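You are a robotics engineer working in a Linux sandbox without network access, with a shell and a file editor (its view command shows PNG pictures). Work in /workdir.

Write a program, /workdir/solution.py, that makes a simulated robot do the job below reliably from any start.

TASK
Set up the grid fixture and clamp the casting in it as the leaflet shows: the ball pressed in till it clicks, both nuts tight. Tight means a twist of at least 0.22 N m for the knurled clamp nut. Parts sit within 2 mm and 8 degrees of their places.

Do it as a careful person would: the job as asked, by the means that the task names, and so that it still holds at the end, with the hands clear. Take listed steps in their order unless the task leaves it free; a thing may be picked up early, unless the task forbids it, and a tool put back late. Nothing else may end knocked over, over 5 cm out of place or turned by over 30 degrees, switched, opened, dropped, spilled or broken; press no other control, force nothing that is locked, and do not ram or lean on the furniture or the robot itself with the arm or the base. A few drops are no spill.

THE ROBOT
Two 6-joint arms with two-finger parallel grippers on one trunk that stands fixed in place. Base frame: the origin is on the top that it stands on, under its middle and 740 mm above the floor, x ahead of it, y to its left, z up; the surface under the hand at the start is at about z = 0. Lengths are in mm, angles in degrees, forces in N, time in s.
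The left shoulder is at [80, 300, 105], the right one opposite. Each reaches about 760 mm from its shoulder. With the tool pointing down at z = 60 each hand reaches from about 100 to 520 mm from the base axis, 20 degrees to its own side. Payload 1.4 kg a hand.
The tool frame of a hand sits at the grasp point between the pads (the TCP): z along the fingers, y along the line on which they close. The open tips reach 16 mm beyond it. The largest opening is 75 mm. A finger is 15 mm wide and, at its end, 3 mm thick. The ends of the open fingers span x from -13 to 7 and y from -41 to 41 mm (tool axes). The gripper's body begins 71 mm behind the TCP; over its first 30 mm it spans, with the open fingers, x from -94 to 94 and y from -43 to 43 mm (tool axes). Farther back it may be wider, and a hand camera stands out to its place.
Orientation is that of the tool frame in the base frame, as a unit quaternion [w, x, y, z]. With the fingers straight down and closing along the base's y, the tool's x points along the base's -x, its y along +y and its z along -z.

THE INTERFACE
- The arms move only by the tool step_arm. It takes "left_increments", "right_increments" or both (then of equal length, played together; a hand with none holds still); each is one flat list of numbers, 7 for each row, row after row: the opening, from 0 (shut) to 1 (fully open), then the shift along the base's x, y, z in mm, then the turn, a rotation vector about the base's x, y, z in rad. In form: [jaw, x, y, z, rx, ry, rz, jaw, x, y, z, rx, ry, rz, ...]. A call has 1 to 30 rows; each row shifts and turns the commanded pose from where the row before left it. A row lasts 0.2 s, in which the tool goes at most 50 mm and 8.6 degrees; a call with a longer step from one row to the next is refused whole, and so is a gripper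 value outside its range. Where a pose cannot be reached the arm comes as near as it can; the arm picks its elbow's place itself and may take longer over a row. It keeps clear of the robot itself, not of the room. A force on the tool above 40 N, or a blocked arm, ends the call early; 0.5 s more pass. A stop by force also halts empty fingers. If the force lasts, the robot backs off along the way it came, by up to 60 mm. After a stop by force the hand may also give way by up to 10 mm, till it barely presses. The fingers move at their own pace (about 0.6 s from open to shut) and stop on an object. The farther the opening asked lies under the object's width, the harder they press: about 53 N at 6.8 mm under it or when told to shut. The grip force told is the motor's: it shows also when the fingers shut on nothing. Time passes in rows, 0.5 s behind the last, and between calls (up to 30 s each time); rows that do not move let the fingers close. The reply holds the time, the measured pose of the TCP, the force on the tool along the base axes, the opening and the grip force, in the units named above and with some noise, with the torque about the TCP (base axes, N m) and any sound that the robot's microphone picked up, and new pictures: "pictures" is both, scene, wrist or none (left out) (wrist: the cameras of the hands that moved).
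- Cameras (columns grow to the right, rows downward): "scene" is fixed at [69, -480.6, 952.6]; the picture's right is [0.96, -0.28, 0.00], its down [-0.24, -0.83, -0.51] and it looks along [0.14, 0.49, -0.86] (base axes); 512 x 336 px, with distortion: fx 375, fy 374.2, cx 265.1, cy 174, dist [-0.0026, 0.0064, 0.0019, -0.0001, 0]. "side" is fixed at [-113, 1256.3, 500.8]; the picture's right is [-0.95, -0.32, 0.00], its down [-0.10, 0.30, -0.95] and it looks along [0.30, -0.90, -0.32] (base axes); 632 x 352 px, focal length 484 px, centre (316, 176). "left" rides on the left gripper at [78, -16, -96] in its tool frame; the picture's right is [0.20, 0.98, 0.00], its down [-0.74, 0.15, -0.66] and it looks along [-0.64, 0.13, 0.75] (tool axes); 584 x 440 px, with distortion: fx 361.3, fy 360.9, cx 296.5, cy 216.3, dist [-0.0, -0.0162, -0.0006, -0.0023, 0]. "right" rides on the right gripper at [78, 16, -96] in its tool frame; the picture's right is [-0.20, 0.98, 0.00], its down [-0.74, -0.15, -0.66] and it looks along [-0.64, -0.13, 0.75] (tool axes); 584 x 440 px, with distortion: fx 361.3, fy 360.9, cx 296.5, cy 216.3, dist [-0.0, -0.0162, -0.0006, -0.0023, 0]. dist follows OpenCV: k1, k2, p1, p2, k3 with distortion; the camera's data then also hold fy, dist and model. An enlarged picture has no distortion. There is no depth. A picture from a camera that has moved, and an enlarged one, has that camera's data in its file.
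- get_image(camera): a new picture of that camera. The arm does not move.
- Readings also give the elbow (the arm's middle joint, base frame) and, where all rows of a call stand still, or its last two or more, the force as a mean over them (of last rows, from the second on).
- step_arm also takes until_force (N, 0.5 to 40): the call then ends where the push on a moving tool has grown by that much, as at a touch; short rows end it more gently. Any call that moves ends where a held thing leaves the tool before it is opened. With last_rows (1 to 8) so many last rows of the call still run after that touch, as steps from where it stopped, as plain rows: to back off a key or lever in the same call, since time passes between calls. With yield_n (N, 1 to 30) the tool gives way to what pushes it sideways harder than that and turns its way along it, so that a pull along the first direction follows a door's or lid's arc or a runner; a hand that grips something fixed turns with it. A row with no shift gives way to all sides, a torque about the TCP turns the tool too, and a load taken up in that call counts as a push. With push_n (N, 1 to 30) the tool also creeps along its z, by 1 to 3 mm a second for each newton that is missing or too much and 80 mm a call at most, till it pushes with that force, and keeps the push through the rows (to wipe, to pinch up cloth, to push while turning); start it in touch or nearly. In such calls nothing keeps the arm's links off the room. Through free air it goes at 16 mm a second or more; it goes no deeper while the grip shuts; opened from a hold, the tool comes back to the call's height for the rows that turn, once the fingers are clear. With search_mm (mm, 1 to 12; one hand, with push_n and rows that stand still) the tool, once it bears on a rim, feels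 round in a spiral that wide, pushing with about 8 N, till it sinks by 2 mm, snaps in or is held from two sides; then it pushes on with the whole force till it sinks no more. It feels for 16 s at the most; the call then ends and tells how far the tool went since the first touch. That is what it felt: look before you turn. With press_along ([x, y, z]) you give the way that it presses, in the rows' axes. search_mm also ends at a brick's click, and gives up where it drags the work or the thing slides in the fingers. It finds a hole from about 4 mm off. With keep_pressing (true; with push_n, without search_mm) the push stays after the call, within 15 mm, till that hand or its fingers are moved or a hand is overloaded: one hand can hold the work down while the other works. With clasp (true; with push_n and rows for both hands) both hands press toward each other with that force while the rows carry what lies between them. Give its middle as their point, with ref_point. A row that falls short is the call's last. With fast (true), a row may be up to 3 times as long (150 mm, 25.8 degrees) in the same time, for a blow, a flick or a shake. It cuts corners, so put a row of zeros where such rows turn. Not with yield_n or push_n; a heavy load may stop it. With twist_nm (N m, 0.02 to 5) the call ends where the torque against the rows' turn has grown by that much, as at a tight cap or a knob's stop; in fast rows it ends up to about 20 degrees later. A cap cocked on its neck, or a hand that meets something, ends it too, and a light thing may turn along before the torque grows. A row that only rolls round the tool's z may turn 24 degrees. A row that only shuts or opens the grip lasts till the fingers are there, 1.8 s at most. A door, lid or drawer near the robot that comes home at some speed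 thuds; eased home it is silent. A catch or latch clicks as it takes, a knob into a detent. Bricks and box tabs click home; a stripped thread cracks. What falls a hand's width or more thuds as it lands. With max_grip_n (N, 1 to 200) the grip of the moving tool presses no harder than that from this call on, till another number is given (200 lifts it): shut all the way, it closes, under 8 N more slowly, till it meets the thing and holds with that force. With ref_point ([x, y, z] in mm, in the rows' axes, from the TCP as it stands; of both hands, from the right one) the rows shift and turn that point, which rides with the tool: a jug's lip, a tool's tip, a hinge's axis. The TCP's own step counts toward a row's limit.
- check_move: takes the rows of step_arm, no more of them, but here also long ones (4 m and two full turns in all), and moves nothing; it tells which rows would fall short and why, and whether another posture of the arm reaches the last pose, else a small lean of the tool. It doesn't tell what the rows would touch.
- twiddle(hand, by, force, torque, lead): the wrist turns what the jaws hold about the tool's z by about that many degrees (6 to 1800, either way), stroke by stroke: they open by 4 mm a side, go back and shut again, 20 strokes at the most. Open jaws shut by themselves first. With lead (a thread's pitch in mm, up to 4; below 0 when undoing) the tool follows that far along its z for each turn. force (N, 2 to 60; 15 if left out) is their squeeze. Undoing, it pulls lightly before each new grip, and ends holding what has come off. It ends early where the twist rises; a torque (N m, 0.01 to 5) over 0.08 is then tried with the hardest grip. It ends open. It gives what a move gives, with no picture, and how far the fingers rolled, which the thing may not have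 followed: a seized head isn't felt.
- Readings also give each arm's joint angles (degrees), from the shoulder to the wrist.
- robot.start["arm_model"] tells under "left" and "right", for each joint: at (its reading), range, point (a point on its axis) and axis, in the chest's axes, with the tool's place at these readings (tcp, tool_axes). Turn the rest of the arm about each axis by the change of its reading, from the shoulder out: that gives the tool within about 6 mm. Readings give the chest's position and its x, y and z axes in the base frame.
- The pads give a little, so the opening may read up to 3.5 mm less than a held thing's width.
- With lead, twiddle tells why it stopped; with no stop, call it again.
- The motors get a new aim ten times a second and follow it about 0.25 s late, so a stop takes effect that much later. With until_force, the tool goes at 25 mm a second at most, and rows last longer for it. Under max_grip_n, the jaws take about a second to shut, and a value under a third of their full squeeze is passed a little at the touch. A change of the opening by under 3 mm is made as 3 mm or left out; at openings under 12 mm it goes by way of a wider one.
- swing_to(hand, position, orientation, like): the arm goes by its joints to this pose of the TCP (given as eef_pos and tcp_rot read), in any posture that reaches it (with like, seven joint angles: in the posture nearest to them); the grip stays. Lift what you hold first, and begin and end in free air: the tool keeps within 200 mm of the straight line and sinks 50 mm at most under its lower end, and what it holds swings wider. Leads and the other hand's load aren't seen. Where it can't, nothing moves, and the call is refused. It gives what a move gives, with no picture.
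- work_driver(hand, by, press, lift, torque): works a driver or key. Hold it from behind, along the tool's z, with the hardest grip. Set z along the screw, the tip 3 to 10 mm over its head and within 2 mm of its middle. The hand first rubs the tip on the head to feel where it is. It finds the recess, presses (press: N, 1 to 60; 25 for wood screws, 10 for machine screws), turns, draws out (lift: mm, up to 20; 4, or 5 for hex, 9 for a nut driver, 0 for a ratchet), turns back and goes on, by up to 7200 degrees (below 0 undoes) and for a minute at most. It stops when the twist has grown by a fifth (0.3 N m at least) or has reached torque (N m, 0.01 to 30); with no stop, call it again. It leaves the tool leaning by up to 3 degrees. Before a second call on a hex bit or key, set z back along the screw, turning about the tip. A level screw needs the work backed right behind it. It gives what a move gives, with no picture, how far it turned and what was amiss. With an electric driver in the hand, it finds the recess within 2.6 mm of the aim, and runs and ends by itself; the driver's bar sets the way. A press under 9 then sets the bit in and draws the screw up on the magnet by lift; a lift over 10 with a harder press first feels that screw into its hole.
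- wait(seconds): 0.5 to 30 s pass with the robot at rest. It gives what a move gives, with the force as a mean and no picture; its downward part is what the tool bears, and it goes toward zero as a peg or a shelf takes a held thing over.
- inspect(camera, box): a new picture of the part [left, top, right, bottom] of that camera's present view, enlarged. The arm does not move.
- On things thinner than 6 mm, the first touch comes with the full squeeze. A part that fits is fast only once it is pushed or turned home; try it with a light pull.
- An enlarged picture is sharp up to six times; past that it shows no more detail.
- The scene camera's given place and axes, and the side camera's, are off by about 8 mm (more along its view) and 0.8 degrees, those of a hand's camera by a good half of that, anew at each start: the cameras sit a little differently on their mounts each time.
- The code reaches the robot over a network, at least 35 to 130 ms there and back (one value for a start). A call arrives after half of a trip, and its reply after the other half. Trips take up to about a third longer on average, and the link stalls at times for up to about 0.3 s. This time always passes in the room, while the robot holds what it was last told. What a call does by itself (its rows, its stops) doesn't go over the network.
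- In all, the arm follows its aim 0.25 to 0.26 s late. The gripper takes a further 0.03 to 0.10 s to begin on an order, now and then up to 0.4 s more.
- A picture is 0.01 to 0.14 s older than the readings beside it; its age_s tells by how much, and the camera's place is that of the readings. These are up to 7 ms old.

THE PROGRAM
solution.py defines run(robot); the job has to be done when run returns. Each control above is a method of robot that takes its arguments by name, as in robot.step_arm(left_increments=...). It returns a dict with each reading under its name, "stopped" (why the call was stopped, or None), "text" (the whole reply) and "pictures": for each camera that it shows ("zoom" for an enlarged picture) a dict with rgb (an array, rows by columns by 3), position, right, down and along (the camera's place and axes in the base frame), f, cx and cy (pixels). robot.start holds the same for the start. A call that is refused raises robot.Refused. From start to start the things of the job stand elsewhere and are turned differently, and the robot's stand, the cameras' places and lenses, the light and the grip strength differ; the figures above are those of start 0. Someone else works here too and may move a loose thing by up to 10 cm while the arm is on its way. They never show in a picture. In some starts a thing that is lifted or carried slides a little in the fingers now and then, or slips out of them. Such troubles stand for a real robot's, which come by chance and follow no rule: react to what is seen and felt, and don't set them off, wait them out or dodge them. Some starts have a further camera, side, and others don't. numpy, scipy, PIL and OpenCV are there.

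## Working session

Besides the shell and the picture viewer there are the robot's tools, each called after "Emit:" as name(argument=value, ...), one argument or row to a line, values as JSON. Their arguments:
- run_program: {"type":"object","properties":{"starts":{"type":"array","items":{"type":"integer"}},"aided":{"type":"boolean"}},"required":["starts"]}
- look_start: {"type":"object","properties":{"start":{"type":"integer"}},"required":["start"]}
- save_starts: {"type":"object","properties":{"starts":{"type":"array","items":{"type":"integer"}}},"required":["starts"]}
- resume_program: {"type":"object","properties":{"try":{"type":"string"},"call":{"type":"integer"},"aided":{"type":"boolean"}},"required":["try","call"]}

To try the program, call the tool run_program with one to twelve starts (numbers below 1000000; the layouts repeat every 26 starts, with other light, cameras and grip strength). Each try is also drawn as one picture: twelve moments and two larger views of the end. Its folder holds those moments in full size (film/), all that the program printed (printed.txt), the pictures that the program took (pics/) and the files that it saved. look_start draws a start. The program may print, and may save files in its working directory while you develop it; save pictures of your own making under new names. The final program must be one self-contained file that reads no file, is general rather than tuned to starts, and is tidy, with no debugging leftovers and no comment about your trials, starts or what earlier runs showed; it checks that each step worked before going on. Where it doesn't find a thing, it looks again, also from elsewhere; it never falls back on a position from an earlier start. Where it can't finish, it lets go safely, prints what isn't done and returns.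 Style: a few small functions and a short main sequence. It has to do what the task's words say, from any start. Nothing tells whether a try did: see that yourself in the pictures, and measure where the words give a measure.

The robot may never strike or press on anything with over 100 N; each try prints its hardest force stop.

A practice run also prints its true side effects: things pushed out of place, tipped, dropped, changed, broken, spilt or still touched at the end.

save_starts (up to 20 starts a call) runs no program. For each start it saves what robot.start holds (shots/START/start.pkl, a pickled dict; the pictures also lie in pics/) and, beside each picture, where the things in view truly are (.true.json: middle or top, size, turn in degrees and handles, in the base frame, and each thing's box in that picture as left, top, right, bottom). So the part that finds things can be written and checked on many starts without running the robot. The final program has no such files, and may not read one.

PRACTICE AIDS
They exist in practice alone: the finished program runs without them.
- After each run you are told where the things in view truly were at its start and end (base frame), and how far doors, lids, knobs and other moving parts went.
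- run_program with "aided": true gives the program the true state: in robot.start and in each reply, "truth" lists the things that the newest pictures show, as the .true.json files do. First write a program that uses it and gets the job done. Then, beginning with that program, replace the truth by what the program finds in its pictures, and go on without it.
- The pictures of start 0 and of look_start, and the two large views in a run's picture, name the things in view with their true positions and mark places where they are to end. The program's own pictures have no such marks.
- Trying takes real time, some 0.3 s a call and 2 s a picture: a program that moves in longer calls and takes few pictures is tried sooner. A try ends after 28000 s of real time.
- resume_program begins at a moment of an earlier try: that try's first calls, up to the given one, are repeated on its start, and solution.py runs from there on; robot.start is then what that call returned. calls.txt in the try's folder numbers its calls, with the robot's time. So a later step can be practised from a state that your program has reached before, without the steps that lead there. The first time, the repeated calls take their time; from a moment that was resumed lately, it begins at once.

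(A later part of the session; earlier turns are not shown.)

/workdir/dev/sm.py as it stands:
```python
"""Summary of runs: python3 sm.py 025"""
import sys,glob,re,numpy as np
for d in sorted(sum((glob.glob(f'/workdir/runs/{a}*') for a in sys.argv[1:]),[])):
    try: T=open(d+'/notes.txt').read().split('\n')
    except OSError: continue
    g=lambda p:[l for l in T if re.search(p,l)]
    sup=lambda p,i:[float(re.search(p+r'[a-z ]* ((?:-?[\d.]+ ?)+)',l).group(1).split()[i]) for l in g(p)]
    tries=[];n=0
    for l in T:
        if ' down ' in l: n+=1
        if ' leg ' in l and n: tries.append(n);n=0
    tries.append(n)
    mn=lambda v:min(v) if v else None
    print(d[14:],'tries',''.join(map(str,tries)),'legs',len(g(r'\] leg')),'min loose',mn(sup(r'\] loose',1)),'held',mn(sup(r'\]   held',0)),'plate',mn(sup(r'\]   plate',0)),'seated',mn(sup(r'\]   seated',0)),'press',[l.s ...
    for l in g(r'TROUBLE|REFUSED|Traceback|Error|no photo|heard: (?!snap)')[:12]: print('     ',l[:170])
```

Emit:
run_program(
  starts=[1,2,3,4,5,6,7,9,10,11],
)

```text
start 1: the program ran to its end; ended at 1176 s after 444 calls; force stops 0; side effects: none; picture: runs/025_start1/film.png
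truly, at the start (base frame, mm): yellow rest pad middle [471.0, 132.0, 14.0], turned -147.0 degrees; yellow rest pad middle [447.0, 271.0, 11.0], turned -112.0 degrees; yellow rest pad middle [232.0, 205.0, 14.0], turned 47.0 degrees; blue locating pin middle [328.0, 427.0, 21.0], turned -89.0 degrees; blue locating pin middle [215.0, 325.0, 21.0], turned 108.0 degrees; red heel post middle [236.0, 137.0, 22.0], turned -90.0 degrees; red heel post middle [422.0, 225.0, 22.0], turned 171.0 degrees; bearing cover casting middle [419.0, -295.0, 13.0], turned 133.0 degrees; black strap clamp middle [146.0, -206.0, 6.0], turned -61.0 degrees; black strap clamp middle [184.0, 53.0, 6.0], turned 42.0 degrees; green tooling ball middle [331.0, 143.0, 9.0], turned -156.0 degrees; knurled clamp nut middle [162.0, -281.0, 10.0], turned -103.0 degrees; knurled clamp nut middle [336.0, -461.0, 10.0], turned -135.0 degrees; locator block middle [330.0, 260.0, 9.0], turned -90.0 degrees; fixture leaflet middle [604.0, 80.0, 133.0], turned -91.0 degrees
truly, at the end (base frame, mm): yellow rest pad middle [350.0, 25.0, 22.0], turned -136.0 degrees; yellow rest pad middle [350.0, -95.0, 22.0], turned 119.0 degrees; yellow rest pad middle [320.0, -35.0, 22.0], turned -15.0 degrees; blue locating pin middle [380.0, -5.0, 29.0], turned -161.0 degrees; blue locating pin middle [380.0, -65.0, 29.0], turned -11.0 degrees; red heel post middle [350.0, 85.0, 30.0], turned 11.0 degrees; red heel post middle [350.0, -155.0, 30.0], turned 92.0 degrees; bearing cover casting middle [350.0, -35.0, 49.0], turned -89.0 degrees; black strap clamp middle [146.0, -206.0, 6.0], turned -61.0 degrees; black strap clamp middle [351.0, -129.0, 49.0], turned 90.0 degrees; green tooling ball middle [290.0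, -125.0, 32.0], turned 66.0 degrees; knurled clamp nut middle [162.0, -281.0, 10.0], turned -103.0 degrees; knurled clamp nut middle [336.0, -461.0, 10.0], turned -135.0 degrees; locator block middle [330.0, 260.0, 9.0], turned -90.0 degrees
Stopped: the right arm: a pose was out of reach. Not done: strap clamp, clamp nut
calls 444 real 1105 cpu 110

start 2: the program ran to its end; ended at 1794 s after 730 calls; force stops 0; side effects: none; picture: runs/025_start2/film.png
truly, at the start (base frame, mm): yellow rest pad middle [447.0, 238.0, 14.0], turned -125.0 degrees; yellow rest pad middle [221.0, -8.0, 14.0], turned 1.0 degrees; yellow rest pad middle [464.0, 90.0, 14.0], turned 46.0 degrees; blue locating pin middle [509.0, -129.0, 21.0], turned -5.0 degrees; blue locating pin middle [354.0, 326.0, 21.0], turned -152.0 degrees; red heel post middle [466.0, 3.0, 22.0], turned -124.0 degrees; red heel post middle [173.0, 236.0, 22.0], turned -24.0 degrees; bearing cover casting middle [153.0, -198.0, 13.0], turned 91.0 degrees; black strap clamp middle [145.0, -421.0, 6.0], turned 176.0 degrees; black strap clamp middle [497.0, -252.0, 6.0], turned -98.0 degrees; green tooling ball middle [519.0, -25.0, 9.0], turned -127.0 degrees; knurled clamp nut middle [527.0, -470.0, 10.0], turned -111.0 degrees; knurled clamp nut middle [277.0, -368.0, 10.0], turned -65.0 degrees; locator block middle [330.0, 160.0, 9.0], turned -90.0 degrees; fixture leaflet middle [663.0, -63.0, 133.0], turned -91.0 degrees
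truly, at the end (base frame, mm): yellow rest pad middle [350.0, -75.0, 22.0], turned 155.0 degrees; yellow rest pad middle [350.0, -195.0, 22.0], turned 6.0 degrees; blue locating pin middle [380.0, -165.0, 29.0], turned -5.0 degrees; red heel post middle [350.0, -15.0, 30.0], turned -144.0 degrees; red heel post middle [350.0, -255.0, 30.0], turned -62.0 degrees; bearing cover casting middle [350.0, -135.0, 49.0], turned -90.0 degrees; black strap clamp middle [350.0, -42.0, 49.0], turned -90.0 degrees; black strap clamp middle [350.0, -229.0, 49.0], turned 90.0 degrees; green tooling ball middle [290.0, -225.0, 32.0], turned -80.0 degrees; knurled clamp nut middle [350.0, -45.0, 65.0], turned -94.0 degrees; knurled clamp nut middle [350.0, -225.0, 65.0], turned -74.0 degrees; planet gear middle [365.0, 802.0, 12.0], turned -90.0 degrees; washer board middle [275.0, 867.0, 8.0], turned -90.0 degrees
The fixture is set up and the casting is clamped.
calls 730 real 1599 cpu 98

start 3: the program ran to its end; ended at 1367 s after 571 calls; force stops 0; side effects: none; picture: runs/025_start3/film.png
truly, at the start (base frame, mm): yellow rest pad middle [472.0, 233.0, 14.0], turned -140.0 degrees; yellow rest pad middle [185.0, 307.0, 14.0], turned 146.0 degrees; yellow rest pad middle [485.0, 170.0, 14.0], turned 110.0 degrees; blue locating pin middle [377.0, -221.0, 21.0], turned 149.0 degrees; blue locating pin middle [161.0, 109.0, 21.0], turned 82.0 degrees; red heel post middle [116.0, -28.0, 22.0], turned -171.0 degrees; red heel post middle [234.0, -12.0, 22.0], turned 41.0 degrees; bearing cover casting middle [339.0, -402.0, 13.0], turned -174.0 degrees; black strap clamp middle [302.0, -245.0, 6.0], turned 56.0 degrees; black strap clamp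 middle [119.0, -116.0, 6.0], turned 101.0 degrees; green tooling ball middle [428.0, 137.0, 9.0], turned 51.0 degrees; knurled clamp nut middle [517.0, -98.0, 10.0], turned 88.0 degrees; knurled clamp nut middle [230.0, -369.0, 10.0], turned -79.0 degrees; locator block middle [330.0, 260.0, 9.0], turned -90.0 degrees; fixture leaflet middle [669.0, -50.0, 133.0], turned -86.0 degrees
truly, at the end (base frame, mm): yellow rest pad middle [320.0, -35.0, 22.0], turned -162.0 degrees; yellow rest pad middle [122.0, 266.0, 14.0], turned 101.0 degrees; yellow rest pad middle [456.0, -52.0, 10.0], turned 110.0 degrees; blue locating pin middle [377.0, -221.0, 21.0], turned 149.0 degrees; blue locating pin middle [161.0, 109.0, 21.0], turned 82.0 degrees; red heel post middle [116.0, -28.0, 22.0], turned -171.0 degrees; red heel post middle [234.0, -12.0, 22.0], turned 41.0 degrees; bearing cover casting middle [339.0, -402.0, 13.0], turned -174.0 degrees; black strap clamp middle [302.0, -245.0, 6.0], turned 56.0 degrees; black strap clamp middle [119.0, -116.0, 6.0], turned 101.0 degrees; green tooling ball middle [428.0, 137.0, 9.0], turned 51.0 degrees; knurled clamp nut middle [230.0, -369.0, 10.0], turned -79.0 degrees; locator block middle [330.0, 260.0, 9.0], turned -90.0 degrees
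Stopped: the right arm: a pose was out of reach. Not done: rest pad, locating pin, heel post, tooling ball, casting, strap clamp, clamp nut
calls 571 real 1271 cpu 335

start 4: the program ran to its end; ended at 1857 s after 712 calls; force stops 0; side effects: none; picture: runs/025_start4/film.png
truly, at the start (base frame, mm): yellow rest pad middle [240.0, -219.0, 14.0], turned 71.0 degrees; yellow rest pad middle [509.0, -11.0, 14.0], turned 167.0 degrees; yellow rest pad middle [503.0, -191.0, 14.0], turned 158.0 degrees; blue locating pin middle [118.0, -120.0, 21.0], turned -120.0 degrees; blue locating pin middle [460.0, 5.0, 21.0], turned 173.0 degrees; red heel post middle [211.0, 32.0, 22.0], turned -167.0 degrees; red heel post middle [226.0, -57.0, 22.0], turned 9.0 degrees; bearing cover casting middle [397.0, -483.0, 13.0], turned 154.0 degrees; black strap clamp middle [156.0, -417.0, 6.0], turned -61.0 degrees; black strap clamp middle [187.0, -607.0, 6.0], turned -73.0 degrees; green tooling ball middle [226.0, -361.0, 9.0], turned 91.0 degrees; knurled clamp nut middle [256.0, -486.0, 10.0], turned -108.0 degrees; knurled clamp nut middle [365.0, -693.0, 10.0], turned 144.0 degrees; locator block middle [330.0, 60.0, 9.0], turned -90.0 degrees; fixture leaflet middle [676.0, -228.0, 133.0], turned -90.0 degrees
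truly, at the end (base frame, mm): yellow rest pad middle [350.0, -295.0, 22.0], turned 141.0 degrees; yellow rest pad middle [350.0, -175.0, 22.0], turned -113.0 degrees; yellow rest pad middle [320.0, -235.0, 22.0], turned 158.0 degrees; blue locating pin middle [380.0, -265.0, 29.0], turned 170.0 degrees; blue locating pin middle [380.0, -205.0, 29.0], turned 135.0 degrees; red heel post middle [350.0, -355.0, 30.0], turned 72.0 degrees; red heel post middle [350.0, -115.0, 30.0], turned 30.0 degrees; bearing cover casting middle [350.0, -235.0, 49.0], turned -91.0 degrees; black strap clamp middle [350.0, -141.0, 49.0], turned -90.0 degrees; black strap clamp middle [350.0, -329.0, 49.0], turned 90.0 degrees; green tooling ball middle [290.0, -325.0, 32.0], turned -104.0 degrees; knurled clamp nut middle [350.0, -325.0, 65.0], turned -110.0 degrees; knurled clamp nut middle [350.0, -145.0, 65.0], turned -179.0 degrees
The fixture is set up and the casting is clamped.
calls 712 real 1701 cpu 96

start 5: the program ran to its end; ended at 1657 s after 670 calls; force stops 0; side effects: none; picture: runs/025_start5/film.png
truly, at the start (base frame, mm): yellow rest pad middle [463.0, 328.0, 14.0], turned -111.0 degrees; yellow rest pad middle [260.0, 368.0, 14.0], turned -136.0 degrees; yellow rest pad middle [231.0, 169.0, 14.0], turned -97.0 degrees; blue locating pin middle [290.0, 153.0, 21.0], turned 146.0 degrees; blue locating pin middle [209.0, 86.0, 21.0], turned -6.0 degrees; red heel post middle [441.0, 182.0, 22.0], turned -159.0 degrees; red heel post middle [298.0, 423.0, 22.0], turned 173.0 degrees; bearing cover casting middle [453.0, -356.0, 13.0], turned -67.0 degrees; black strap clamp middle [244.0, -339.0, 6.0], turned 38.0 degrees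; black strap clamp middle [136.0, -33.0, 6.0], turned -51.0 degrees; green tooling ball middle [507.0, 26.0, 9.0], turned 65.0 degrees; knurled clamp nut middle [99.0, -129.0, 10.0], turned 128.0 degrees; knurled clamp nut middle [179.0, -421.0, 10.0], turned 36.0 degrees; locator block middle [349.0, 284.0, 9.0], turned -95.0 degrees; fixture leaflet middle [656.0, -37.0, 133.0], turned -93.0 degrees
truly, at the end (base frame, mm): yellow rest pad middle [350.0, -95.0, 22.0], turned 119.0 degrees; yellow rest pad middle [320.0, -35.0, 36.0], turned 141.0 degrees; yellow rest pad middle [350.0, 25.0, 22.0], turned -98.0 degrees; blue locating pin middle [290.0, 153.0, 21.0], turned 146.0 degrees; blue locating pin middle [209.0, 86.0, 21.0], turned -6.0 degrees; red heel post middle [441.0, 182.0, 22.0], turned -159.0 degrees; red heel post middle [298.0, 423.0, 22.0], turned 173.0 degrees; bearing cover casting middle [453.0, -356.0, 13.0], turned -67.0 degrees; black strap clamp middle [244.0, -339.0, 6.0], turned 38.0 degrees; black strap clamp middle [136.0, -33.0, 6.0], turned -51.0 degrees; green tooling ball middle [507.0, 26.0, 9.0], turned 65.0 degrees; knurled clamp nut middle [99.0, -129.0, 10.0], turned 128.0 degrees; knurled clamp nut middle [179.0, -421.0, 10.0], turned 36.0 degrees; locator block middle [349.0, 284.0, 9.0], turned -95.0 degrees
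Stopped: no loose rest pad is to be seen. Not done: rest pad, locating pin, heel post, tooling ball, casting, strap clamp, clamp nut
calls 670 real 1389 cpu 158

start 6: the program ran to its end; ended at 1042 s after 365 calls; force stops 0; side effects: none; picture: runs/025_start6/film.png
truly, at the start (base frame, mm): yellow rest pad middle [115.0, 25.0, 14.0], turned 105.0 degrees; yellow rest pad middle [210.0, 81.0, 14.0], turned 104.0 degrees; yellow rest pad middle [205.0, -70.0, 14.0], turned 7.0 degrees; blue locating pin middle [146.0, 80.0, 21.0], turned 37.0 degrees; blue locating pin middle [426.0, 121.0, 21.0], turned 119.0 degrees; red heel post middle [462.0, -11.0, 22.0], turned -168.0 degrees; red heel post middle [221.0, 238.0, 22.0], turned -98.0 degrees; bearing cover casting middle [197.0, -370.0, 13.0], turned -105.0 degrees; black strap clamp middle [106.0, -495.0, 6.0], turned -175.0 degrees; black strap clamp middle [209.0, -203.0, 6.0], turned -43.0 degrees; green tooling ball middle [330.0, 48.0, 9.0], turned 96.0 degrees; knurled clamp nut middle [404.0, -348.0, 10.0], turned 114.0 degrees; knurled clamp nut middle [387.0, -565.0, 10.0], turned 5.0 degrees; locator block middle [330.0, 160.0, 9.0], turned -90.0 degrees; fixture leaflet middle [622.0, -118.0, 133.0], turned -85.0 degrees
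truly, at the end (base frame, mm): yellow rest pad middle [320.0, -135.0, 22.0], turned 54.0 degrees; yellow rest pad middle [350.0, -75.0, 22.0], turned 24.0 degrees; yellow rest pad middle [350.0, -195.0, 22.0], turned 6.0 degrees; blue locating pin middle [380.0, -165.0, 29.0], turned -24.0 degrees; blue locating pin middle [380.0, -105.0, 29.0], turned 98.0 degrees; red heel post middle [350.0, -255.0, 30.0], turned 80.0 degrees; red heel post middle [350.0, -15.0, 30.0], turned -40.0 degrees; bearing cover casting middle [197.0, -370.0, 13.0], turned -105.0 degrees; black strap clamp middle [106.0, -495.0, 6.0], turned -175.0 degrees; black strap clamp middle [209.0, -203.0, 6.0], turned -43.0 degrees; green tooling ball middle [324.0, 57.0, 9.0], turned 100.0 degrees; knurled clamp nut middle [404.0, -348.0, 10.0], turned 114.0 degrees; knurled clamp nut middle [387.0, -565.0, 10.0], turned 5.0 degrees; planet gear middle [365.0, 802.0, 12.0], turned -90.0 degrees; washer board middle [275.0, 867.0, 8.0], turned -90.0 degrees
Stopped: the tooling ball can't be gripped where it lies. Not done: tooling ball, casting, strap clamp, clamp nut
calls 365 real 1036 cpu 161

start 7: the program ran to its end; ended at 1669 s after 616 calls; force stops 0; side effects: none; picture: runs/025_start7/film.png
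truly, at the start (base frame, mm): yellow rest pad middle [469.0, 143.0, 14.0], turned 71.0 degrees; yellow rest pad middle [409.0, 134.0, 14.0], turned 24.0 degrees; yellow rest pad middle [319.0, 118.0, 14.0], turned -35.0 degrees; blue locating pin middle [495.0, -87.0, 21.0], turned 31.0 degrees; blue locating pin middle [141.0, 263.0, 21.0], turned 179.0 degrees; red heel post middle [300.0, 469.0, 22.0], turned -80.0 degrees; red heel post middle [236.0, 208.0, 22.0], turned 109.0 degrees; bearing cover casting middle [413.0, -330.0, 13.0], turned -46.0 degrees; black strap clamp middle [427.0, -213.0, 6.0], turned -164.0 degrees; black strap clamp middle [277.0, -392.0, 6.0], turned 148.0 degrees; green tooling ball middle [173.0, 71.0, 9.0], turned 159.0 degrees; knurled clamp nut middle [158.0, -285.0, 10.0], turned -110.0 degrees; knurled clamp nut middle [206.0, -130.0, 10.0], turned -50.0 degrees; locator block middle [330.0, 260.0, 9.0], turned -90.0 degrees; fixture leaflet middle [626.0, -63.0, 133.0], turned -88.0 degrees
truly, at the end (base frame, mm): yellow rest pad middle [320.0, -35.0, 22.0], turned 21.0 degrees; yellow rest pad middle [350.0, 25.0, 22.0], turned 34.0 degrees; yellow rest pad middle [350.0, -95.0, 22.0], turned -35.0 degrees; blue locating pin middle [380.0, -65.0, 29.0], turned 1.0 degrees; blue locating pin middle [380.0, -5.0, 29.0], turned 68.0 degrees; red heel post middle [350.0, 85.0, 30.0], turned -60.0 degrees; red heel post middle [350.0, -155.0, 30.0], turned 129.0 degrees; bearing cover casting middle [350.0, -35.0, 49.0], turned -91.0 degrees; black strap clamp middle [350.0, -128.0, 49.0], turned 90.0 degrees; black strap clamp middle [350.0, 58.0, 49.0], turned -91.0 degrees; green tooling ball middle [290.0, -125.0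, 32.0], turned 165.0 degrees; knurled clamp nut middle [158.0, -285.0, 10.0], turned -110.0 degrees; knurled clamp nut middle [350.0, -125.0, 65.0], turned -77.0 degrees; locator block middle [330.0, 260.0, 9.0], turned -90.0 degrees
Stopped: the right arm: a pose was out of reach. Not done: clamp nut
calls 616 real 1536 cpu 213

start 9: the program ran to its end; ended at 2012 s after 741 calls; force stops 0; side effects: none; picture: runs/025_start9/film.png
truly, at the start (base frame, mm): yellow rest pad middle [150.0, 188.0, 14.0], turned -152.0 degrees; yellow rest pad middle [247.0, 261.0, 14.0], turned -22.0 degrees; yellow rest pad middle [534.0, 288.0, 14.0], turned -131.0 degrees; blue locating pin middle [93.0, 138.0, 21.0], turned 50.0 degrees; blue locating pin middle [411.0, 252.0, 21.0], turned 127.0 degrees; red heel post middle [523.0, 138.0, 22.0], turned 69.0 degrees; red heel post middle [232.0, -30.0, 22.0], turned 30.0 degrees; bearing cover casting middle [388.0, -197.0, 13.0], turned 72.0 degrees; black strap clamp middle [434.0, -333.0, 6.0], turned -171.0 degrees; black strap clamp middle [173.0, 51.0, 6.0], turned 99.0 degrees; green tooling ball middle [456.0, 49.0, 9.0], turned 16.0 degrees; knurled clamp nut middle [125.0, -65.0, 10.0], turned 91.0 degrees; knurled clamp nut middle [519.0, -176.0, 10.0], turned -41.0 degrees; locator block middle [330.0, 360.0, 9.0], turned -90.0 degrees; fixture leaflet middle [669.0, -2.0, 133.0], turned -93.0 degrees
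truly, at the end (base frame, mm): yellow rest pad middle [350.0, 5.0, 22.0], turned -53.0 degrees; yellow rest pad middle [320.0, 65.0, 22.0], turned -74.0 degrees; blue locating pin middle [380.0, 95.0, 29.0], turned 48.0 degrees; blue locating pin middle [380.0, 35.0, 29.0], turned 97.0 degrees; red heel post middle [350.0, -55.0, 30.0], turned -4.0 degrees; red heel post middle [350.0, 185.0, 30.0], turned -178.0 degrees; bearing cover casting middle [350.0, 65.0, 49.0], turned -90.0 degrees; black strap clamp middle [350.0, 159.0, 49.0], turned -90.0 degrees; black strap clamp middle [350.0, -29.0, 49.0], turned 91.0 degrees; green tooling ball middle [290.0, -25.0, 32.0], turned -80.0 degrees; knurled clamp nut middle [350.0, 155.0, 65.0], turned 106.0 degrees; knurled clamp nut middle [350.0, -25.0, 65.0], turned -93.0 degrees; locator block middle [330.0, 360.0, 9.0], turned -90.0 degrees
The fixture is set up and the casting is clamped.
calls 741 real 1703 cpu 146

start 10: the program ran to its end; ended at 1876 s after 723 calls; force stops 0; side effects: none; picture: runs/025_start10/film.png
truly, at the start (base frame, mm): yellow rest pad middle [444.0, 167.0, 14.0], turned -23.0 degrees; yellow rest pad middle [244.0, 369.0, 14.0], turned -118.0 degrees; yellow rest pad middle [250.0, 178.0, 14.0], turned 68.0 degrees; blue locating pin middle [203.0, -14.0, 21.0], turned -59.0 degrees; blue locating pin middle [332.0, 412.0, 21.0], turned 144.0 degrees; red heel post middle [191.0, 281.0, 22.0], turned -85.0 degrees; red heel post middle [144.0, 249.0, 22.0], turned -113.0 degrees; bearing cover casting middle [455.0, -269.0, 13.0], turned -94.0 degrees; black strap clamp middle [304.0, -400.0, 6.0], turned -23.0 degrees; black strap clamp middle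 [499.0, 36.0, 6.0], turned 117.0 degrees; green tooling ball middle [189.0, -97.0, 9.0], turned 177.0 degrees; knurled clamp nut middle [240.0, -236.0, 10.0], turned -29.0 degrees; knurled clamp nut middle [350.0, -248.0, 10.0], turned -28.0 degrees; locator block middle [330.0, 260.0, 9.0], turned -90.0 degrees; fixture leaflet middle [667.0, -62.0, 133.0], turned -92.0 degrees
truly, at the end (base frame, mm): yellow rest pad middle [320.0, -35.0, 22.0], turned -54.0 degrees; yellow rest pad middle [350.0, 25.0, 22.0], turned 171.0 degrees; yellow rest pad middle [350.0, -95.0, 22.0], turned -23.0 degrees; blue locating pin middle [380.0, -65.0, 29.0], turned -81.0 degrees; blue locating pin middle [380.0, -5.0, 29.0], turned 82.0 degrees; red heel post middle [350.0, 85.0, 30.0], turned -75.0 degrees; red heel post middle [350.0, -155.0, 30.0], turned -164.0 degrees; bearing cover casting middle [351.0, -34.0, 49.0], turned -90.0 degrees; black strap clamp middle [350.0, -128.0, 49.0], turned 90.0 degrees; black strap clamp middle [350.0, 58.0, 49.0], turned -90.0 degrees; green tooling ball middle [290.0, -125.0, 32.0], turned 167.0 degrees; knurled clamp nut middle [350.0, 55.0, 65.0], turned 3.0 degrees; knurled clamp nut middle [350.0, -125.0, 65.0], turned -48.0 degrees; locator block middle [330.0, 260.0, 9.0], turned -90.0 degrees
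The fixture is set up and the casting is clamped.
calls 723 real 1593 cpu 109

start 11: the program ran to its end; ended at 1759 s after 801 calls; force stops 0; side effects: none; picture: runs/025_start11/film.png
truly, at the start (base frame, mm): yellow rest pad middle [493.0, 54.0, 14.0], turned -49.0 degrees; yellow rest pad middle [244.0, 76.0, 14.0], turned 173.0 degrees; yellow rest pad middle [216.0, -123.0, 14.0], turned 137.0 degrees; blue locating pin middle [426.0, 231.0, 21.0], turned -156.0 degrees; blue locating pin middle [191.0, 37.0, 21.0], turned -135.0 degrees; red heel post middle [116.0, 147.0, 22.0], turned 31.0 degrees; red heel post middle [457.0, 123.0, 22.0], turned 140.0 degrees; bearing cover casting middle [415.0, -347.0, 13.0], turned 71.0 degrees; black strap clamp middle [294.0, -361.0, 6.0], turned -67.0 degrees; black strap clamp middle [251.0, -474.0, 6.0], turned 125.0 degrees; green tooling ball middle [134.0, 14.0, 9.0], turned 66.0 degrees; knurled clamp nut middle [341.0, -500.0, 10.0], turned 70.0 degrees; knurled clamp nut middle [503.0, -469.0, 10.0], turned 117.0 degrees; locator block middle [330.0, 210.0, 9.0], turned -90.0 degrees; fixture leaflet middle [656.0, -40.0, 133.0], turned -82.0 degrees
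truly, at the end (base frame, mm): yellow rest pad middle [350.0, -145.0, 22.0], turned 78.0 degrees; yellow rest pad middle [350.0, -25.0, 22.0], turned 142.0 degrees; yellow rest pad middle [320.0, -85.0, 22.0], turned 126.0 degrees; blue locating pin middle [426.0, 231.0, 21.0], turned -156.0 degrees; blue locating pin middle [191.0, 37.0, 21.0], turned -135.0 degrees; red heel post middle [116.0, 147.0, 22.0], turned 31.0 degrees; red heel post middle [457.0, 123.0, 22.0], turned 140.0 degrees; bearing cover casting middle [415.0, -347.0, 13.0], turned 71.0 degrees; black strap clamp middle [294.0, -361.0, 6.0], turned -67.0 degrees; black strap clamp middle [251.0, -474.0, 6.0], turned 125.0 degrees; green tooling ball middle [134.0, 14.0, 9.0], turned 66.0 degrees; knurled clamp nut middle [341.0, -500.0, 10.0], turned 70.0 degrees; knurled clamp nut middle [503.0, -469.0, 10.0], turned 117.0 degrees; locator block middle [330.0, 210.0, 9.0], turned -90.0 degrees; planet gear middle [365.0, 852.0, 12.0], turned -90.0 degrees
Stopped: no loose rest pad is to be seen. Not done: rest pad, locating pin, heel post, tooling ball, casting, strap clamp, clamp nut
calls 801 real 1433 cpu 220
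```

```bash
cd /workdir/dev; python3 sm.py 025 | cut -c1-150 | awk '{k=$0; sub(/\[[0-9]+ [0-9]+\]/,"",k); if(k!=p) print; p=k}'
```

```text
025_start1 tries 1143211110 legs 24 min loose 0.52 held 0.38 plate 0.96 seated 0.25 press ['25'] stock 13
      [246 668] TROUBLE the locating pin has slipped out
      [309 839] TROUBLE the left arm: stopped in row 4 (left hand): the held thing left the tool; the commanded pose is now the measured one
      [414 1114] TROUBLE the right arm: a pose was out of reach
025_start10 tries 1111113112111 legs 15 min loose 0.54 held 0.35 plate 0.83 seated 0.26 press ['25'] stock 13
      [243 652] TROUBLE the right arm: a pose was out of reach
      [372 0] TROUBLE the strap clamp is no longer where it was
025_start11 tries 121 legs 5 min loose 0.7 held 0.65 plate 0.98 seated 0.12 press [] stock 13
      [210 0] TROUBLE the rest pad did not sit in its place
      [278 0] TROUBLE no loose rest pad is to be seen
025_start2 tries 1111111211111 legs 14 min loose 0.67 held 0.43 plate 0.84 seated 0.36 press ['25'] stock 12
025_start3 tries 20 legs 11 min loose 0.0 held 0.75 plate 1.0 seated 0.69 press [] stock 13
      [117 290] TROUBLE the left arm: stopped in row 5 (left hand): the held thing left the tool; the commanded pose is now the measured one
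      [150 0] TROUBLE the rest pad is no longer where it was
      [234 601] TROUBLE the right arm: a pose was out of reach
025_start4 tries 1131121431111 legs 13 min loose 0.68 held 0.43 plate 0.86 seated 0.36 press ['20'] stock 12
025_start5 tries 15531 legs 8 min loose 0.52 held 0.47 plate 0.94 seated 0.33 press [] stock 13
      [99 0] TROUBLE the rest pad is no longer where it was
      [176 476] TROUBLE the rest pad did not go into its place
      [288 832] TROUBLE the right arm: stopped in row 1 (right hand): the held thing left the tool; the commanded pose is now the measured one
      [349 0] TROUBLE no loose rest pad is to be seen
      [591 0] TROUBLE the rest pad did not sit in its place
      [669 0] TROUBLE no loose rest pad is to be seen
025_start6 tries 11313120 legs 21 min loose 0.51 held 0.58 plate 0.98 seated 0.46 press [] stock 12
      [151 0] TROUBLE the rest pad is no longer where it was
      [176 468] TROUBLE the left arm: stopped in row 4 (left hand): the held thing left the tool; the commanded pose is now the measured one
      [332 925] TROUBLE the fingers missed the tooling ball
      [338 0] TROUBLE the tooling ball can't be gripped where it lies
025_start7 tries 2211211411110 legs 24 min loose 0.54 held 0.36 plate 0.96 seated 0.33 press ['25'] stock 12
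      [271 0] TROUBLE the tooling ball is no longer where it was
      [581 1512] TROUBLE the clamp nut can't be gripped where it lies
      [592 1571] TROUBLE the right arm: stopped in row 12 (right hand): the arm was blocked (arm near the robot's body); the commanded pose is now the
      [595 1585] TROUBLE the right arm: a pose was out of reach
025_start9 tries 2133212111111 legs 20 min loose 0.46 held 0.56 plate 0.8 seated 0.3 press ['30'] stock 13
      [135 329] TROUBLE the left arm: stopped in row 4 (left hand): the held thing left the tool; the commanded pose is now the measured one
      [193 0] TROUBLE the rest pad is no longer where it was
```

```bash
cd /workdir/runs; for s in 1 7 3; do echo == $s; grep -B1 -m3 -E "> step_arm.*(reach|blocked)" 025_start$s/notes.txt | cut -c1-260; done
```

```text
== 1
[412 0] leg strap clamp 38.0 right from [ 137.11 -200.88    6.87] 1 tilt 15 to [341.04  59.75  43.  ] 1 tilt 15
[414 1114]   > step_arm None ["right hand out of reach, approached as far as the arm can: row 2 (row 2: the arm would meet the robot's body; short by 3.0 mm and 1.0 degrees)"]
--
[416 1118] leg strap clamp 40.0 right from [ 137.11 -200.88    6.87] 1 tilt 15 to [341.04  59.75  43.  ] 1 tilt 15
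[417 1120]   > step_arm None ["right hand out of reach, approached as far as the arm can: row 2 (row 2: the arm would meet the robot's body; short by 19.0 mm and 0.0 degrees)"]
--
[419 1124] leg strap clamp 40.0 right from [ 137.11 -200.88    6.87] 1 tilt 20 to [341.04  59.75  43.  ] 1 tilt 20
[420 1126]   > step_arm None ["right hand out of reach, approached as far as the arm can: row 6 (row 6: the arm would meet the robot's body; short by 10.0 mm and 2.0 degrees)"]
== 7
[589 0] leg clamp nut 282.0 right from [ 157.24 -288.73   13.29] 1 tilt 30 to [352.76  51.13  62.  ] 1 tilt 30
[592 1571]   > step_arm stopped in row 12 (right hand): the arm was blocked (arm near the robot's body); the commanded pose is now the measured one ['stops so far: 1', "stopped in row 12 (right hand): the arm was blocked (arm near the robot's body); the comman
--
[594 1575] leg clamp nut 283.0 right from [ 157.24 -288.73   13.29] 1 tilt 30 to [352.76  51.13  62.  ] 1 tilt 30
[595 1585]   > step_arm None ["right hand out of reach, approached as far as the arm can: row 2 (row 2: the arm would meet the robot's body; short by 15.0 mm and 2.0 degrees)", 'stops so far: 1']
--
[597 1589] leg clamp nut 292.0 right from [ 157.24 -288.73   13.29] 1 tilt 30 to [352.76  51.13  62.  ] 1 tilt 30
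[598 1599]   > step_arm None ["right hand out of reach, approached as far as the arm can: row 1 (row 1: the arm would meet the robot's body; short by 13.0 mm and 1.0 degrees)", 'stops so far: 1']
== 3
[232 0] leg rest pad 316.0 right from [132.76 264.03   6.53] -1 tilt 40 to [208.59 200.48  11.  ] 0 tilt 51
[234 601]   > step_arm None ["right hand out of reach, approached as far as the arm can: row 10 (row 10: the arm would meet the robot's body; short by 15.0 mm and 1.0 degrees)"]
--
[291 0] leg rest pad 317.0 right from [132.76 264.03   6.53] -1 tilt 40 to [208.59 200.48  11.  ] 0 tilt 51
[292 728]   > step_arm None ["right hand out of reach, approached as far as the arm can: row 27 (row 27: the arm would meet the robot's body; short by 20.0 mm and 2.0 degrees)"]
--
[341 0] leg rest pad 328.0 right from [132.76 264.03   6.53] -1 tilt 40 to [208.59 200.48  11.  ] 0 tilt 51
[342 848]   > step_arm None ["right hand out of reach, approached as far as the arm can: row 30 (row 30: the arm would meet the robot's body; short by 21.0 mm and 2.0 degrees)"]
```

```bash
cd /workdir/dev; ls; wc -l src/*; cat src/00_head.py src/40_kin.py
```

```text
base0.py
base1.py
build.py
c17_1.pkl
c17_11.pkl
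c17_12.pkl
c17_13.pkl
c17_14.pkl
c17_16.pkl
c17_17.pkl
c17_5.pkl
c17_7.pkl
c17_8.pkl
cal0.pkl
cal_all.pkl
d17.py
det_1.pkl
det_11.pkl
det_12.pkl
det_13.pkl
det_14.pkl
det_16.pkl
det_17.pkl
det_5.pkl
det_7.pkl
det_8.pkl
ed.py
exp
fake.py
fit0.py
fit1.py
fit2.py
ideal.py
kin0.py
kin1.py
lib.py
m10.pkl
mont.py
off.py
pnp0.py
rec.py
sm.py
src
src_v1
src_v2
src_v3
t1.py
t10.py
t11.py
t12.py
t13.py
t14.py
t15.py
t16.py
t17.py
t18.py
t19.py
t2.py
t20.py
t21.py
t22.py
t23.py
t24.py
t25.py
t26.py
t27.py
t28.py
t29.py
t3.py
t30.py
t31.py
t32.py
t33.py
t34.py
t35.py
t36.py
t37.py
t38.py
t39.py
t4.py
t40.py
t41.py
t42.py
t43.py
t44.py
t45.py
t46.py
t47.py
t5.py
t6.py
t7.py
t8.py
t9.py
v.png
w_1.pkl
w_11.pkl
w_12.pkl
w_13.pkl
w_14.pkl
w_16.pkl
w_17.pkl
w_5.pkl
w_7.pkl
w_8.pkl
   81 src/00_head.py
  121 src/10_shapes.py
  124 src/20_parts.py
  151 src/30_picture.py
  148 src/40_kin.py
   56 src/50_plate.py
   63 src/55_spot.py
  170 src/60_arm.py
  218 src/70_cell.py
  113 src/80_plan.py
  184 src/85_carry.py
  142 src/90_job.py
 1571 total
"""Sets up the grid fixture and clamps the casting in it, in the leaflet's order.

The plate's hole grid calibrates both arms. Every part is measured in the hand
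camera before it is gripped, again in the fingers, and once more in its place.
Poses are 4 x 4 matrices, lengths mm and angles radians; the table is z = 0.
"""
import itertools
from contextlib import suppress
from dataclasses import dataclass, field, replace

import cv2
import numpy as np
from scipy.spatial.transform import Rotation

DEG = np.pi / 180
X, Y, Z = np.eye(3)
CHANCE = np.random.default_rng(0)


class Trouble(Exception):
    """A step did not work."""


# ---------------------------------------------------------------- geometry

def shift(*offset):
    offset = np.asarray(offset[0] if len(offset) == 1 else offset, float)
    pose = np.tile(np.eye(4), offset.shape[:-1] + (1, 1))
    pose[..., :3, 3] = offset
    return pose


def turn(axis, angle):
    """Rotation about the x (0), y (1) or z (2) axis; takes arrays of angles."""
    pose = np.tile(np.eye(4), np.shape(angle) + (1, 1))
    i, j = (axis + 1) % 3, (axis + 2) % 3
    pose[..., i, i] = pose[..., j, j] = np.cos(angle)
    pose[..., j, i] = np.sin(angle)
    pose[..., i, j] = -np.sin(angle)
    return pose


def motion(twist):
    """Pose from a shift and a rotation vector."""
    pose = shift(twist[:3])
    pose[:3, :3] = Rotation.from_rotvec(twist[3:]).as_matrix()
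    return pose


def difference(pose, origin):
    """The shift and rotation vector, in the outer frame, that lead from origin to pose."""
    rotation = Rotation.from_matrix(pose[:3, :3] @ origin[:3, :3].T)
    return np.r_[pose[:3, 3] - origin[:3, 3], rotation.as_rotvec()]


def nudged(pose, twist):
    """The inverse of difference."""
    return shift(pose[:3, 3]) @ motion(twist) @ shift(-pose[:3, 3]) @ pose


def apply(pose, points):
    return np.asarray(points, float) @ np.swapaxes(pose[..., :3, :3], -1, -2) + (
        pose[..., None, :3, 3] if pose.ndim > 2 else pose[:3, 3])


def unit(vector):
    return vector / (np.linalg.norm(vector, axis=-1, keepdims=True) + 1e-12)


def heading(vector):
    return np.arctan2(vector[1], vector[0])


def wrapped(angle):
    return (angle + np.pi) % (2 * np.pi) - np.pi


inv, norm = np.linalg.inv, np.linalg.norm
DOWN = turn(1, np.pi)


# ---------------------------------------------------------------- kinematics

LIMITS = DEG * np.array([[-145, -88, 30, -88, -80, -118], [145, 118, 175, 88, 80, 118]])
# An arm's errors: its base (5), joint zeros, joint play, joint sag and camera mount (6 each).
ERROR_SIZES = np.r_[[3] * 3, [1.2 * DEG] * 2, DEG * np.array([2, 1.5, 1.5, 3, 2, 3]),
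                    [0.12 * DEG] * 6, [0.4 * DEG] * 6, [4] * 3, [0.5 * DEG] * 3]


def shoulder(side):
    return np.array([60, 300 * side, 105.0])


def links(side, q):
    """The frames of the elbow, the wrist and the tool."""
    elbow = shift(shoulder(side)) @ turn(2, q[..., 0]) @ shift(20, 0, 0)
    elbow = elbow @ turn(1, q[..., 1]) @ shift(0, 0, 264)
    wrist = elbow @ turn(1, q[..., 2]) @ shift(-60, 0, 245) @ turn(1, q[..., 3]) @ shift(0, 0, 74)
    return elbow, wrist, wrist @ turn(0, q[..., 4]) @ turn(2, q[..., 5]) @ shift(44, 0, 166.3)


def joints_for(side, tool, stretch=0.99):
    """The joint angles that give a tool pose; NaN beyond the arm's length."""
    x, y, z = np.moveaxis((tool @ [-44, 0, -166.3, 1])[..., :3] - shoulder(side), -1, 0)
    yaw = np.arctan2(y, x)
    local = turn(2, -yaw) @ tool
    pitch = np.arctan2(local[..., 0, 2], local[..., 2, 2]) % (2 * np.pi)
    out, up = np.hypot(x, y) - 20 - 74 * np.sin(pitch), z - 74 * np.cos(pitch)
    forearm = np.hypot(60, 245)
    cosine = (out ** 2 + up ** 2 - 264 ** 2 - forearm ** 2) / (2 * 264 * forearm)
    bend = np.arccos(np.where(np.abs(cosine) < stretch, cosine, np.nan))
    lift = np.arctan2(out, up) - np.arctan2(forearm * np.sin(bend), 264 + forearm * cosine)
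    bend = bend + np.arctan2(60, 245)
    return np.stack([yaw, lift, bend, pitch - lift - bend, np.arcsin(np.clip(-local[..., 1, 2], -1, 1)),
                     np.arctan2(local[..., 1, 0], local[..., 1, 1])], -1)


def joint_room(q):
    """How far the joints are from their limits and from bringing the wrist over the shoulder."""
    out = 20 + np.sin(np.cumsum(q[..., 1:4], -1) - [0, 0.24, 0]) @ [264, 252, 74]
    room = np.minimum(q - LIMITS[0], LIMITS[1] - q).min(-1)
    return np.nan_to_num(np.minimum(room, (out - 70) / 300), nan=-1.0)


def nominal_mount(side):
    mount = shift(78.2, -16.3 * side, -96.4)
    mount[:3, :3] = Rotation.from_matrix([[0.2032 * side, -0.7386, -0.6428],
                                          [0.9791, 0.1534 * side, 0.1333 * side],
                                          [0, -0.6565, 0.7544]]).as_matrix()
    return mount


def true_base(side, errors):
    tilt = turn(0, errors[..., 3]) @ turn(1, errors[..., 4])
    return shift(shoulder(side) + errors[..., :3]) @ tilt @ shift(-shoulder(side))


def joint_errors(errors, q, lead=0.0):
    """True less read joint angles; lead tells which way each motor was last driven."""
    slopes = np.sin(np.cumsum(q[..., 1:4], -1) - [0, 0.24, 0])
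    none = np.zeros(q.shape[:-1])
    load = np.stack([none, 0.7 * (slopes[..., 0] + slopes[..., 1]), slopes[..., 1], slopes[..., 2],
                     np.sin(q[..., 4]), none], -1)
    return errors[..., 5:11] + errors[..., 11:17] * lead + errors[..., 17:23] * load


def true_tool(side, errors, q, lead=0.0):
    return true_base(side, errors) @ links(side, q + joint_errors(errors, q, lead))[2]


def true_mount(side, errors):
    tilt = turn(0, errors[..., 26]) @ turn(1, errors[..., 27]) @ turn(2, errors[..., 28])
    return nominal_mount(side) @ shift(errors[..., 23:26]) @ tilt


def small_twists(poses):
    """Shift and rotation vector of poses that lie near the identity."""
    spin = (poses - np.swapaxes(poses, -1, -2))[..., [2, 0, 1], [1, 2, 0]] / 2
    return np.concatenate([poses[..., :3, 3], spin], -1)


def in_camera(picture, fit, noise):
    """A fit as the camera's pose in the thing's frame, with a matrix that whitens its error."""
    back = picture.pose[:3, :3].T
    lever = np.cross(np.eye(3), picture.eye - fit.pose[:3, 3]).T
    rates = np.block([[back, back @ lever], [0 * back, back]])
    spread = rates @ inv(fit.weight + np.diag([1e-3] * 3 + [1] * 3)) @ rates.T
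    return inv(fit.pose) @ picture.pose, np.linalg.cholesky(inv(spread + np.diag(noise) ** 2)).T


class Calibration:
    """Both arms' errors and the plate's place, fitted to views of the plate."""

    NOISE = np.array([0.35] * 3 + [0.08 * DEG] * 3)

    def __init__(self):
        self.values, self.plate_known = np.zeros(2 * len(ERROR_SIZES) + 3), False
        self.sizes = np.r_[ERROR_SIZES, ERROR_SIZES, 100, 100, 1]
        self.priors, self.views = self.values.copy(), {1: [], -1: []}

    def errors(self, side, values=None):
        values = self.values if values is None else values
        return values[..., :len(ERROR_SIZES)] if side > 0 else values[..., len(ERROR_SIZES):-3]

    def plate(self, values=None):
        values = self.values if values is None else values
        return shift(values[..., -3:] * [1, 1, 0] + TOP * Z) @ turn(2, values[..., -1])

    def place(self, picture):
        """Gives a picture its camera's pose, as now reckoned."""
        errors = self.errors(picture.side)
        picture.tool = true_tool(picture.side, errors, *picture.joints)
        picture.pose = picture.tool @ true_mount(picture.side, errors)
        picture.screens = [solid.moved(picture.tool) for solid in fingers(picture.width)]
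        return picture

    def add_view(self, picture, fit):
        if not self.plate_known:
            self.values[-3:] = self.priors[-3:] = *fit.pose[:2, 3], heading(fit.pose[:, 0])
            self.plate_known = True
        self.views[picture.side].append((*picture.joints, *in_camera(picture, fit, self.NOISE)))
        self.solve()

    def pin_plate(self):
        """Keeps the plate where it is now reckoned, so that places found so far stay valid."""
        self.priors[-3:], self.sizes[-3:] = self.values[-3:], (0.01, 0.01, 1e-4)

    def misfits(self, values):
        """Whitened errors, six to an observation, for each row of values."""
        rows, values = [], values[:, None]
        for side in (1, -1):
            if self.views[side]:
                errors = self.errors(side, values)
                q, lead, seen, whiten = map(np.array, zip(*self.views[side]))
                off = inv(self.plate(values) @ seen) @ true_tool(side, errors, q, lead) @ true_mount(side, errors)
                rows.append((whiten @ small_twists(off)[..., None])[..., 0])
        return np.concatenate(rows, 1)

    def solve(self, rounds=2):
        steps = np.diag(self.sizes * 1e-3)
        for done in range(rounds):
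            misfits = self.misfits(self.values + np.vstack([0 * steps[0], steps]))
            sizes = norm(misfits[0], axis=1, keepdims=True)
            misfits = (misfits / np.hypot(1, sizes / max(5, 2 * np.median(sizes)))).reshape(len(misfits), -1)
            rates = (misfits[1:] - misfits[0]) / 1e-3
            pull = rates @ misfits[0] + (self.values - self.priors) / self.sizes
            self.values = self.values - self.sizes * np.linalg.solve(rates @ rates.T + np.eye(len(rates)), pull)
```

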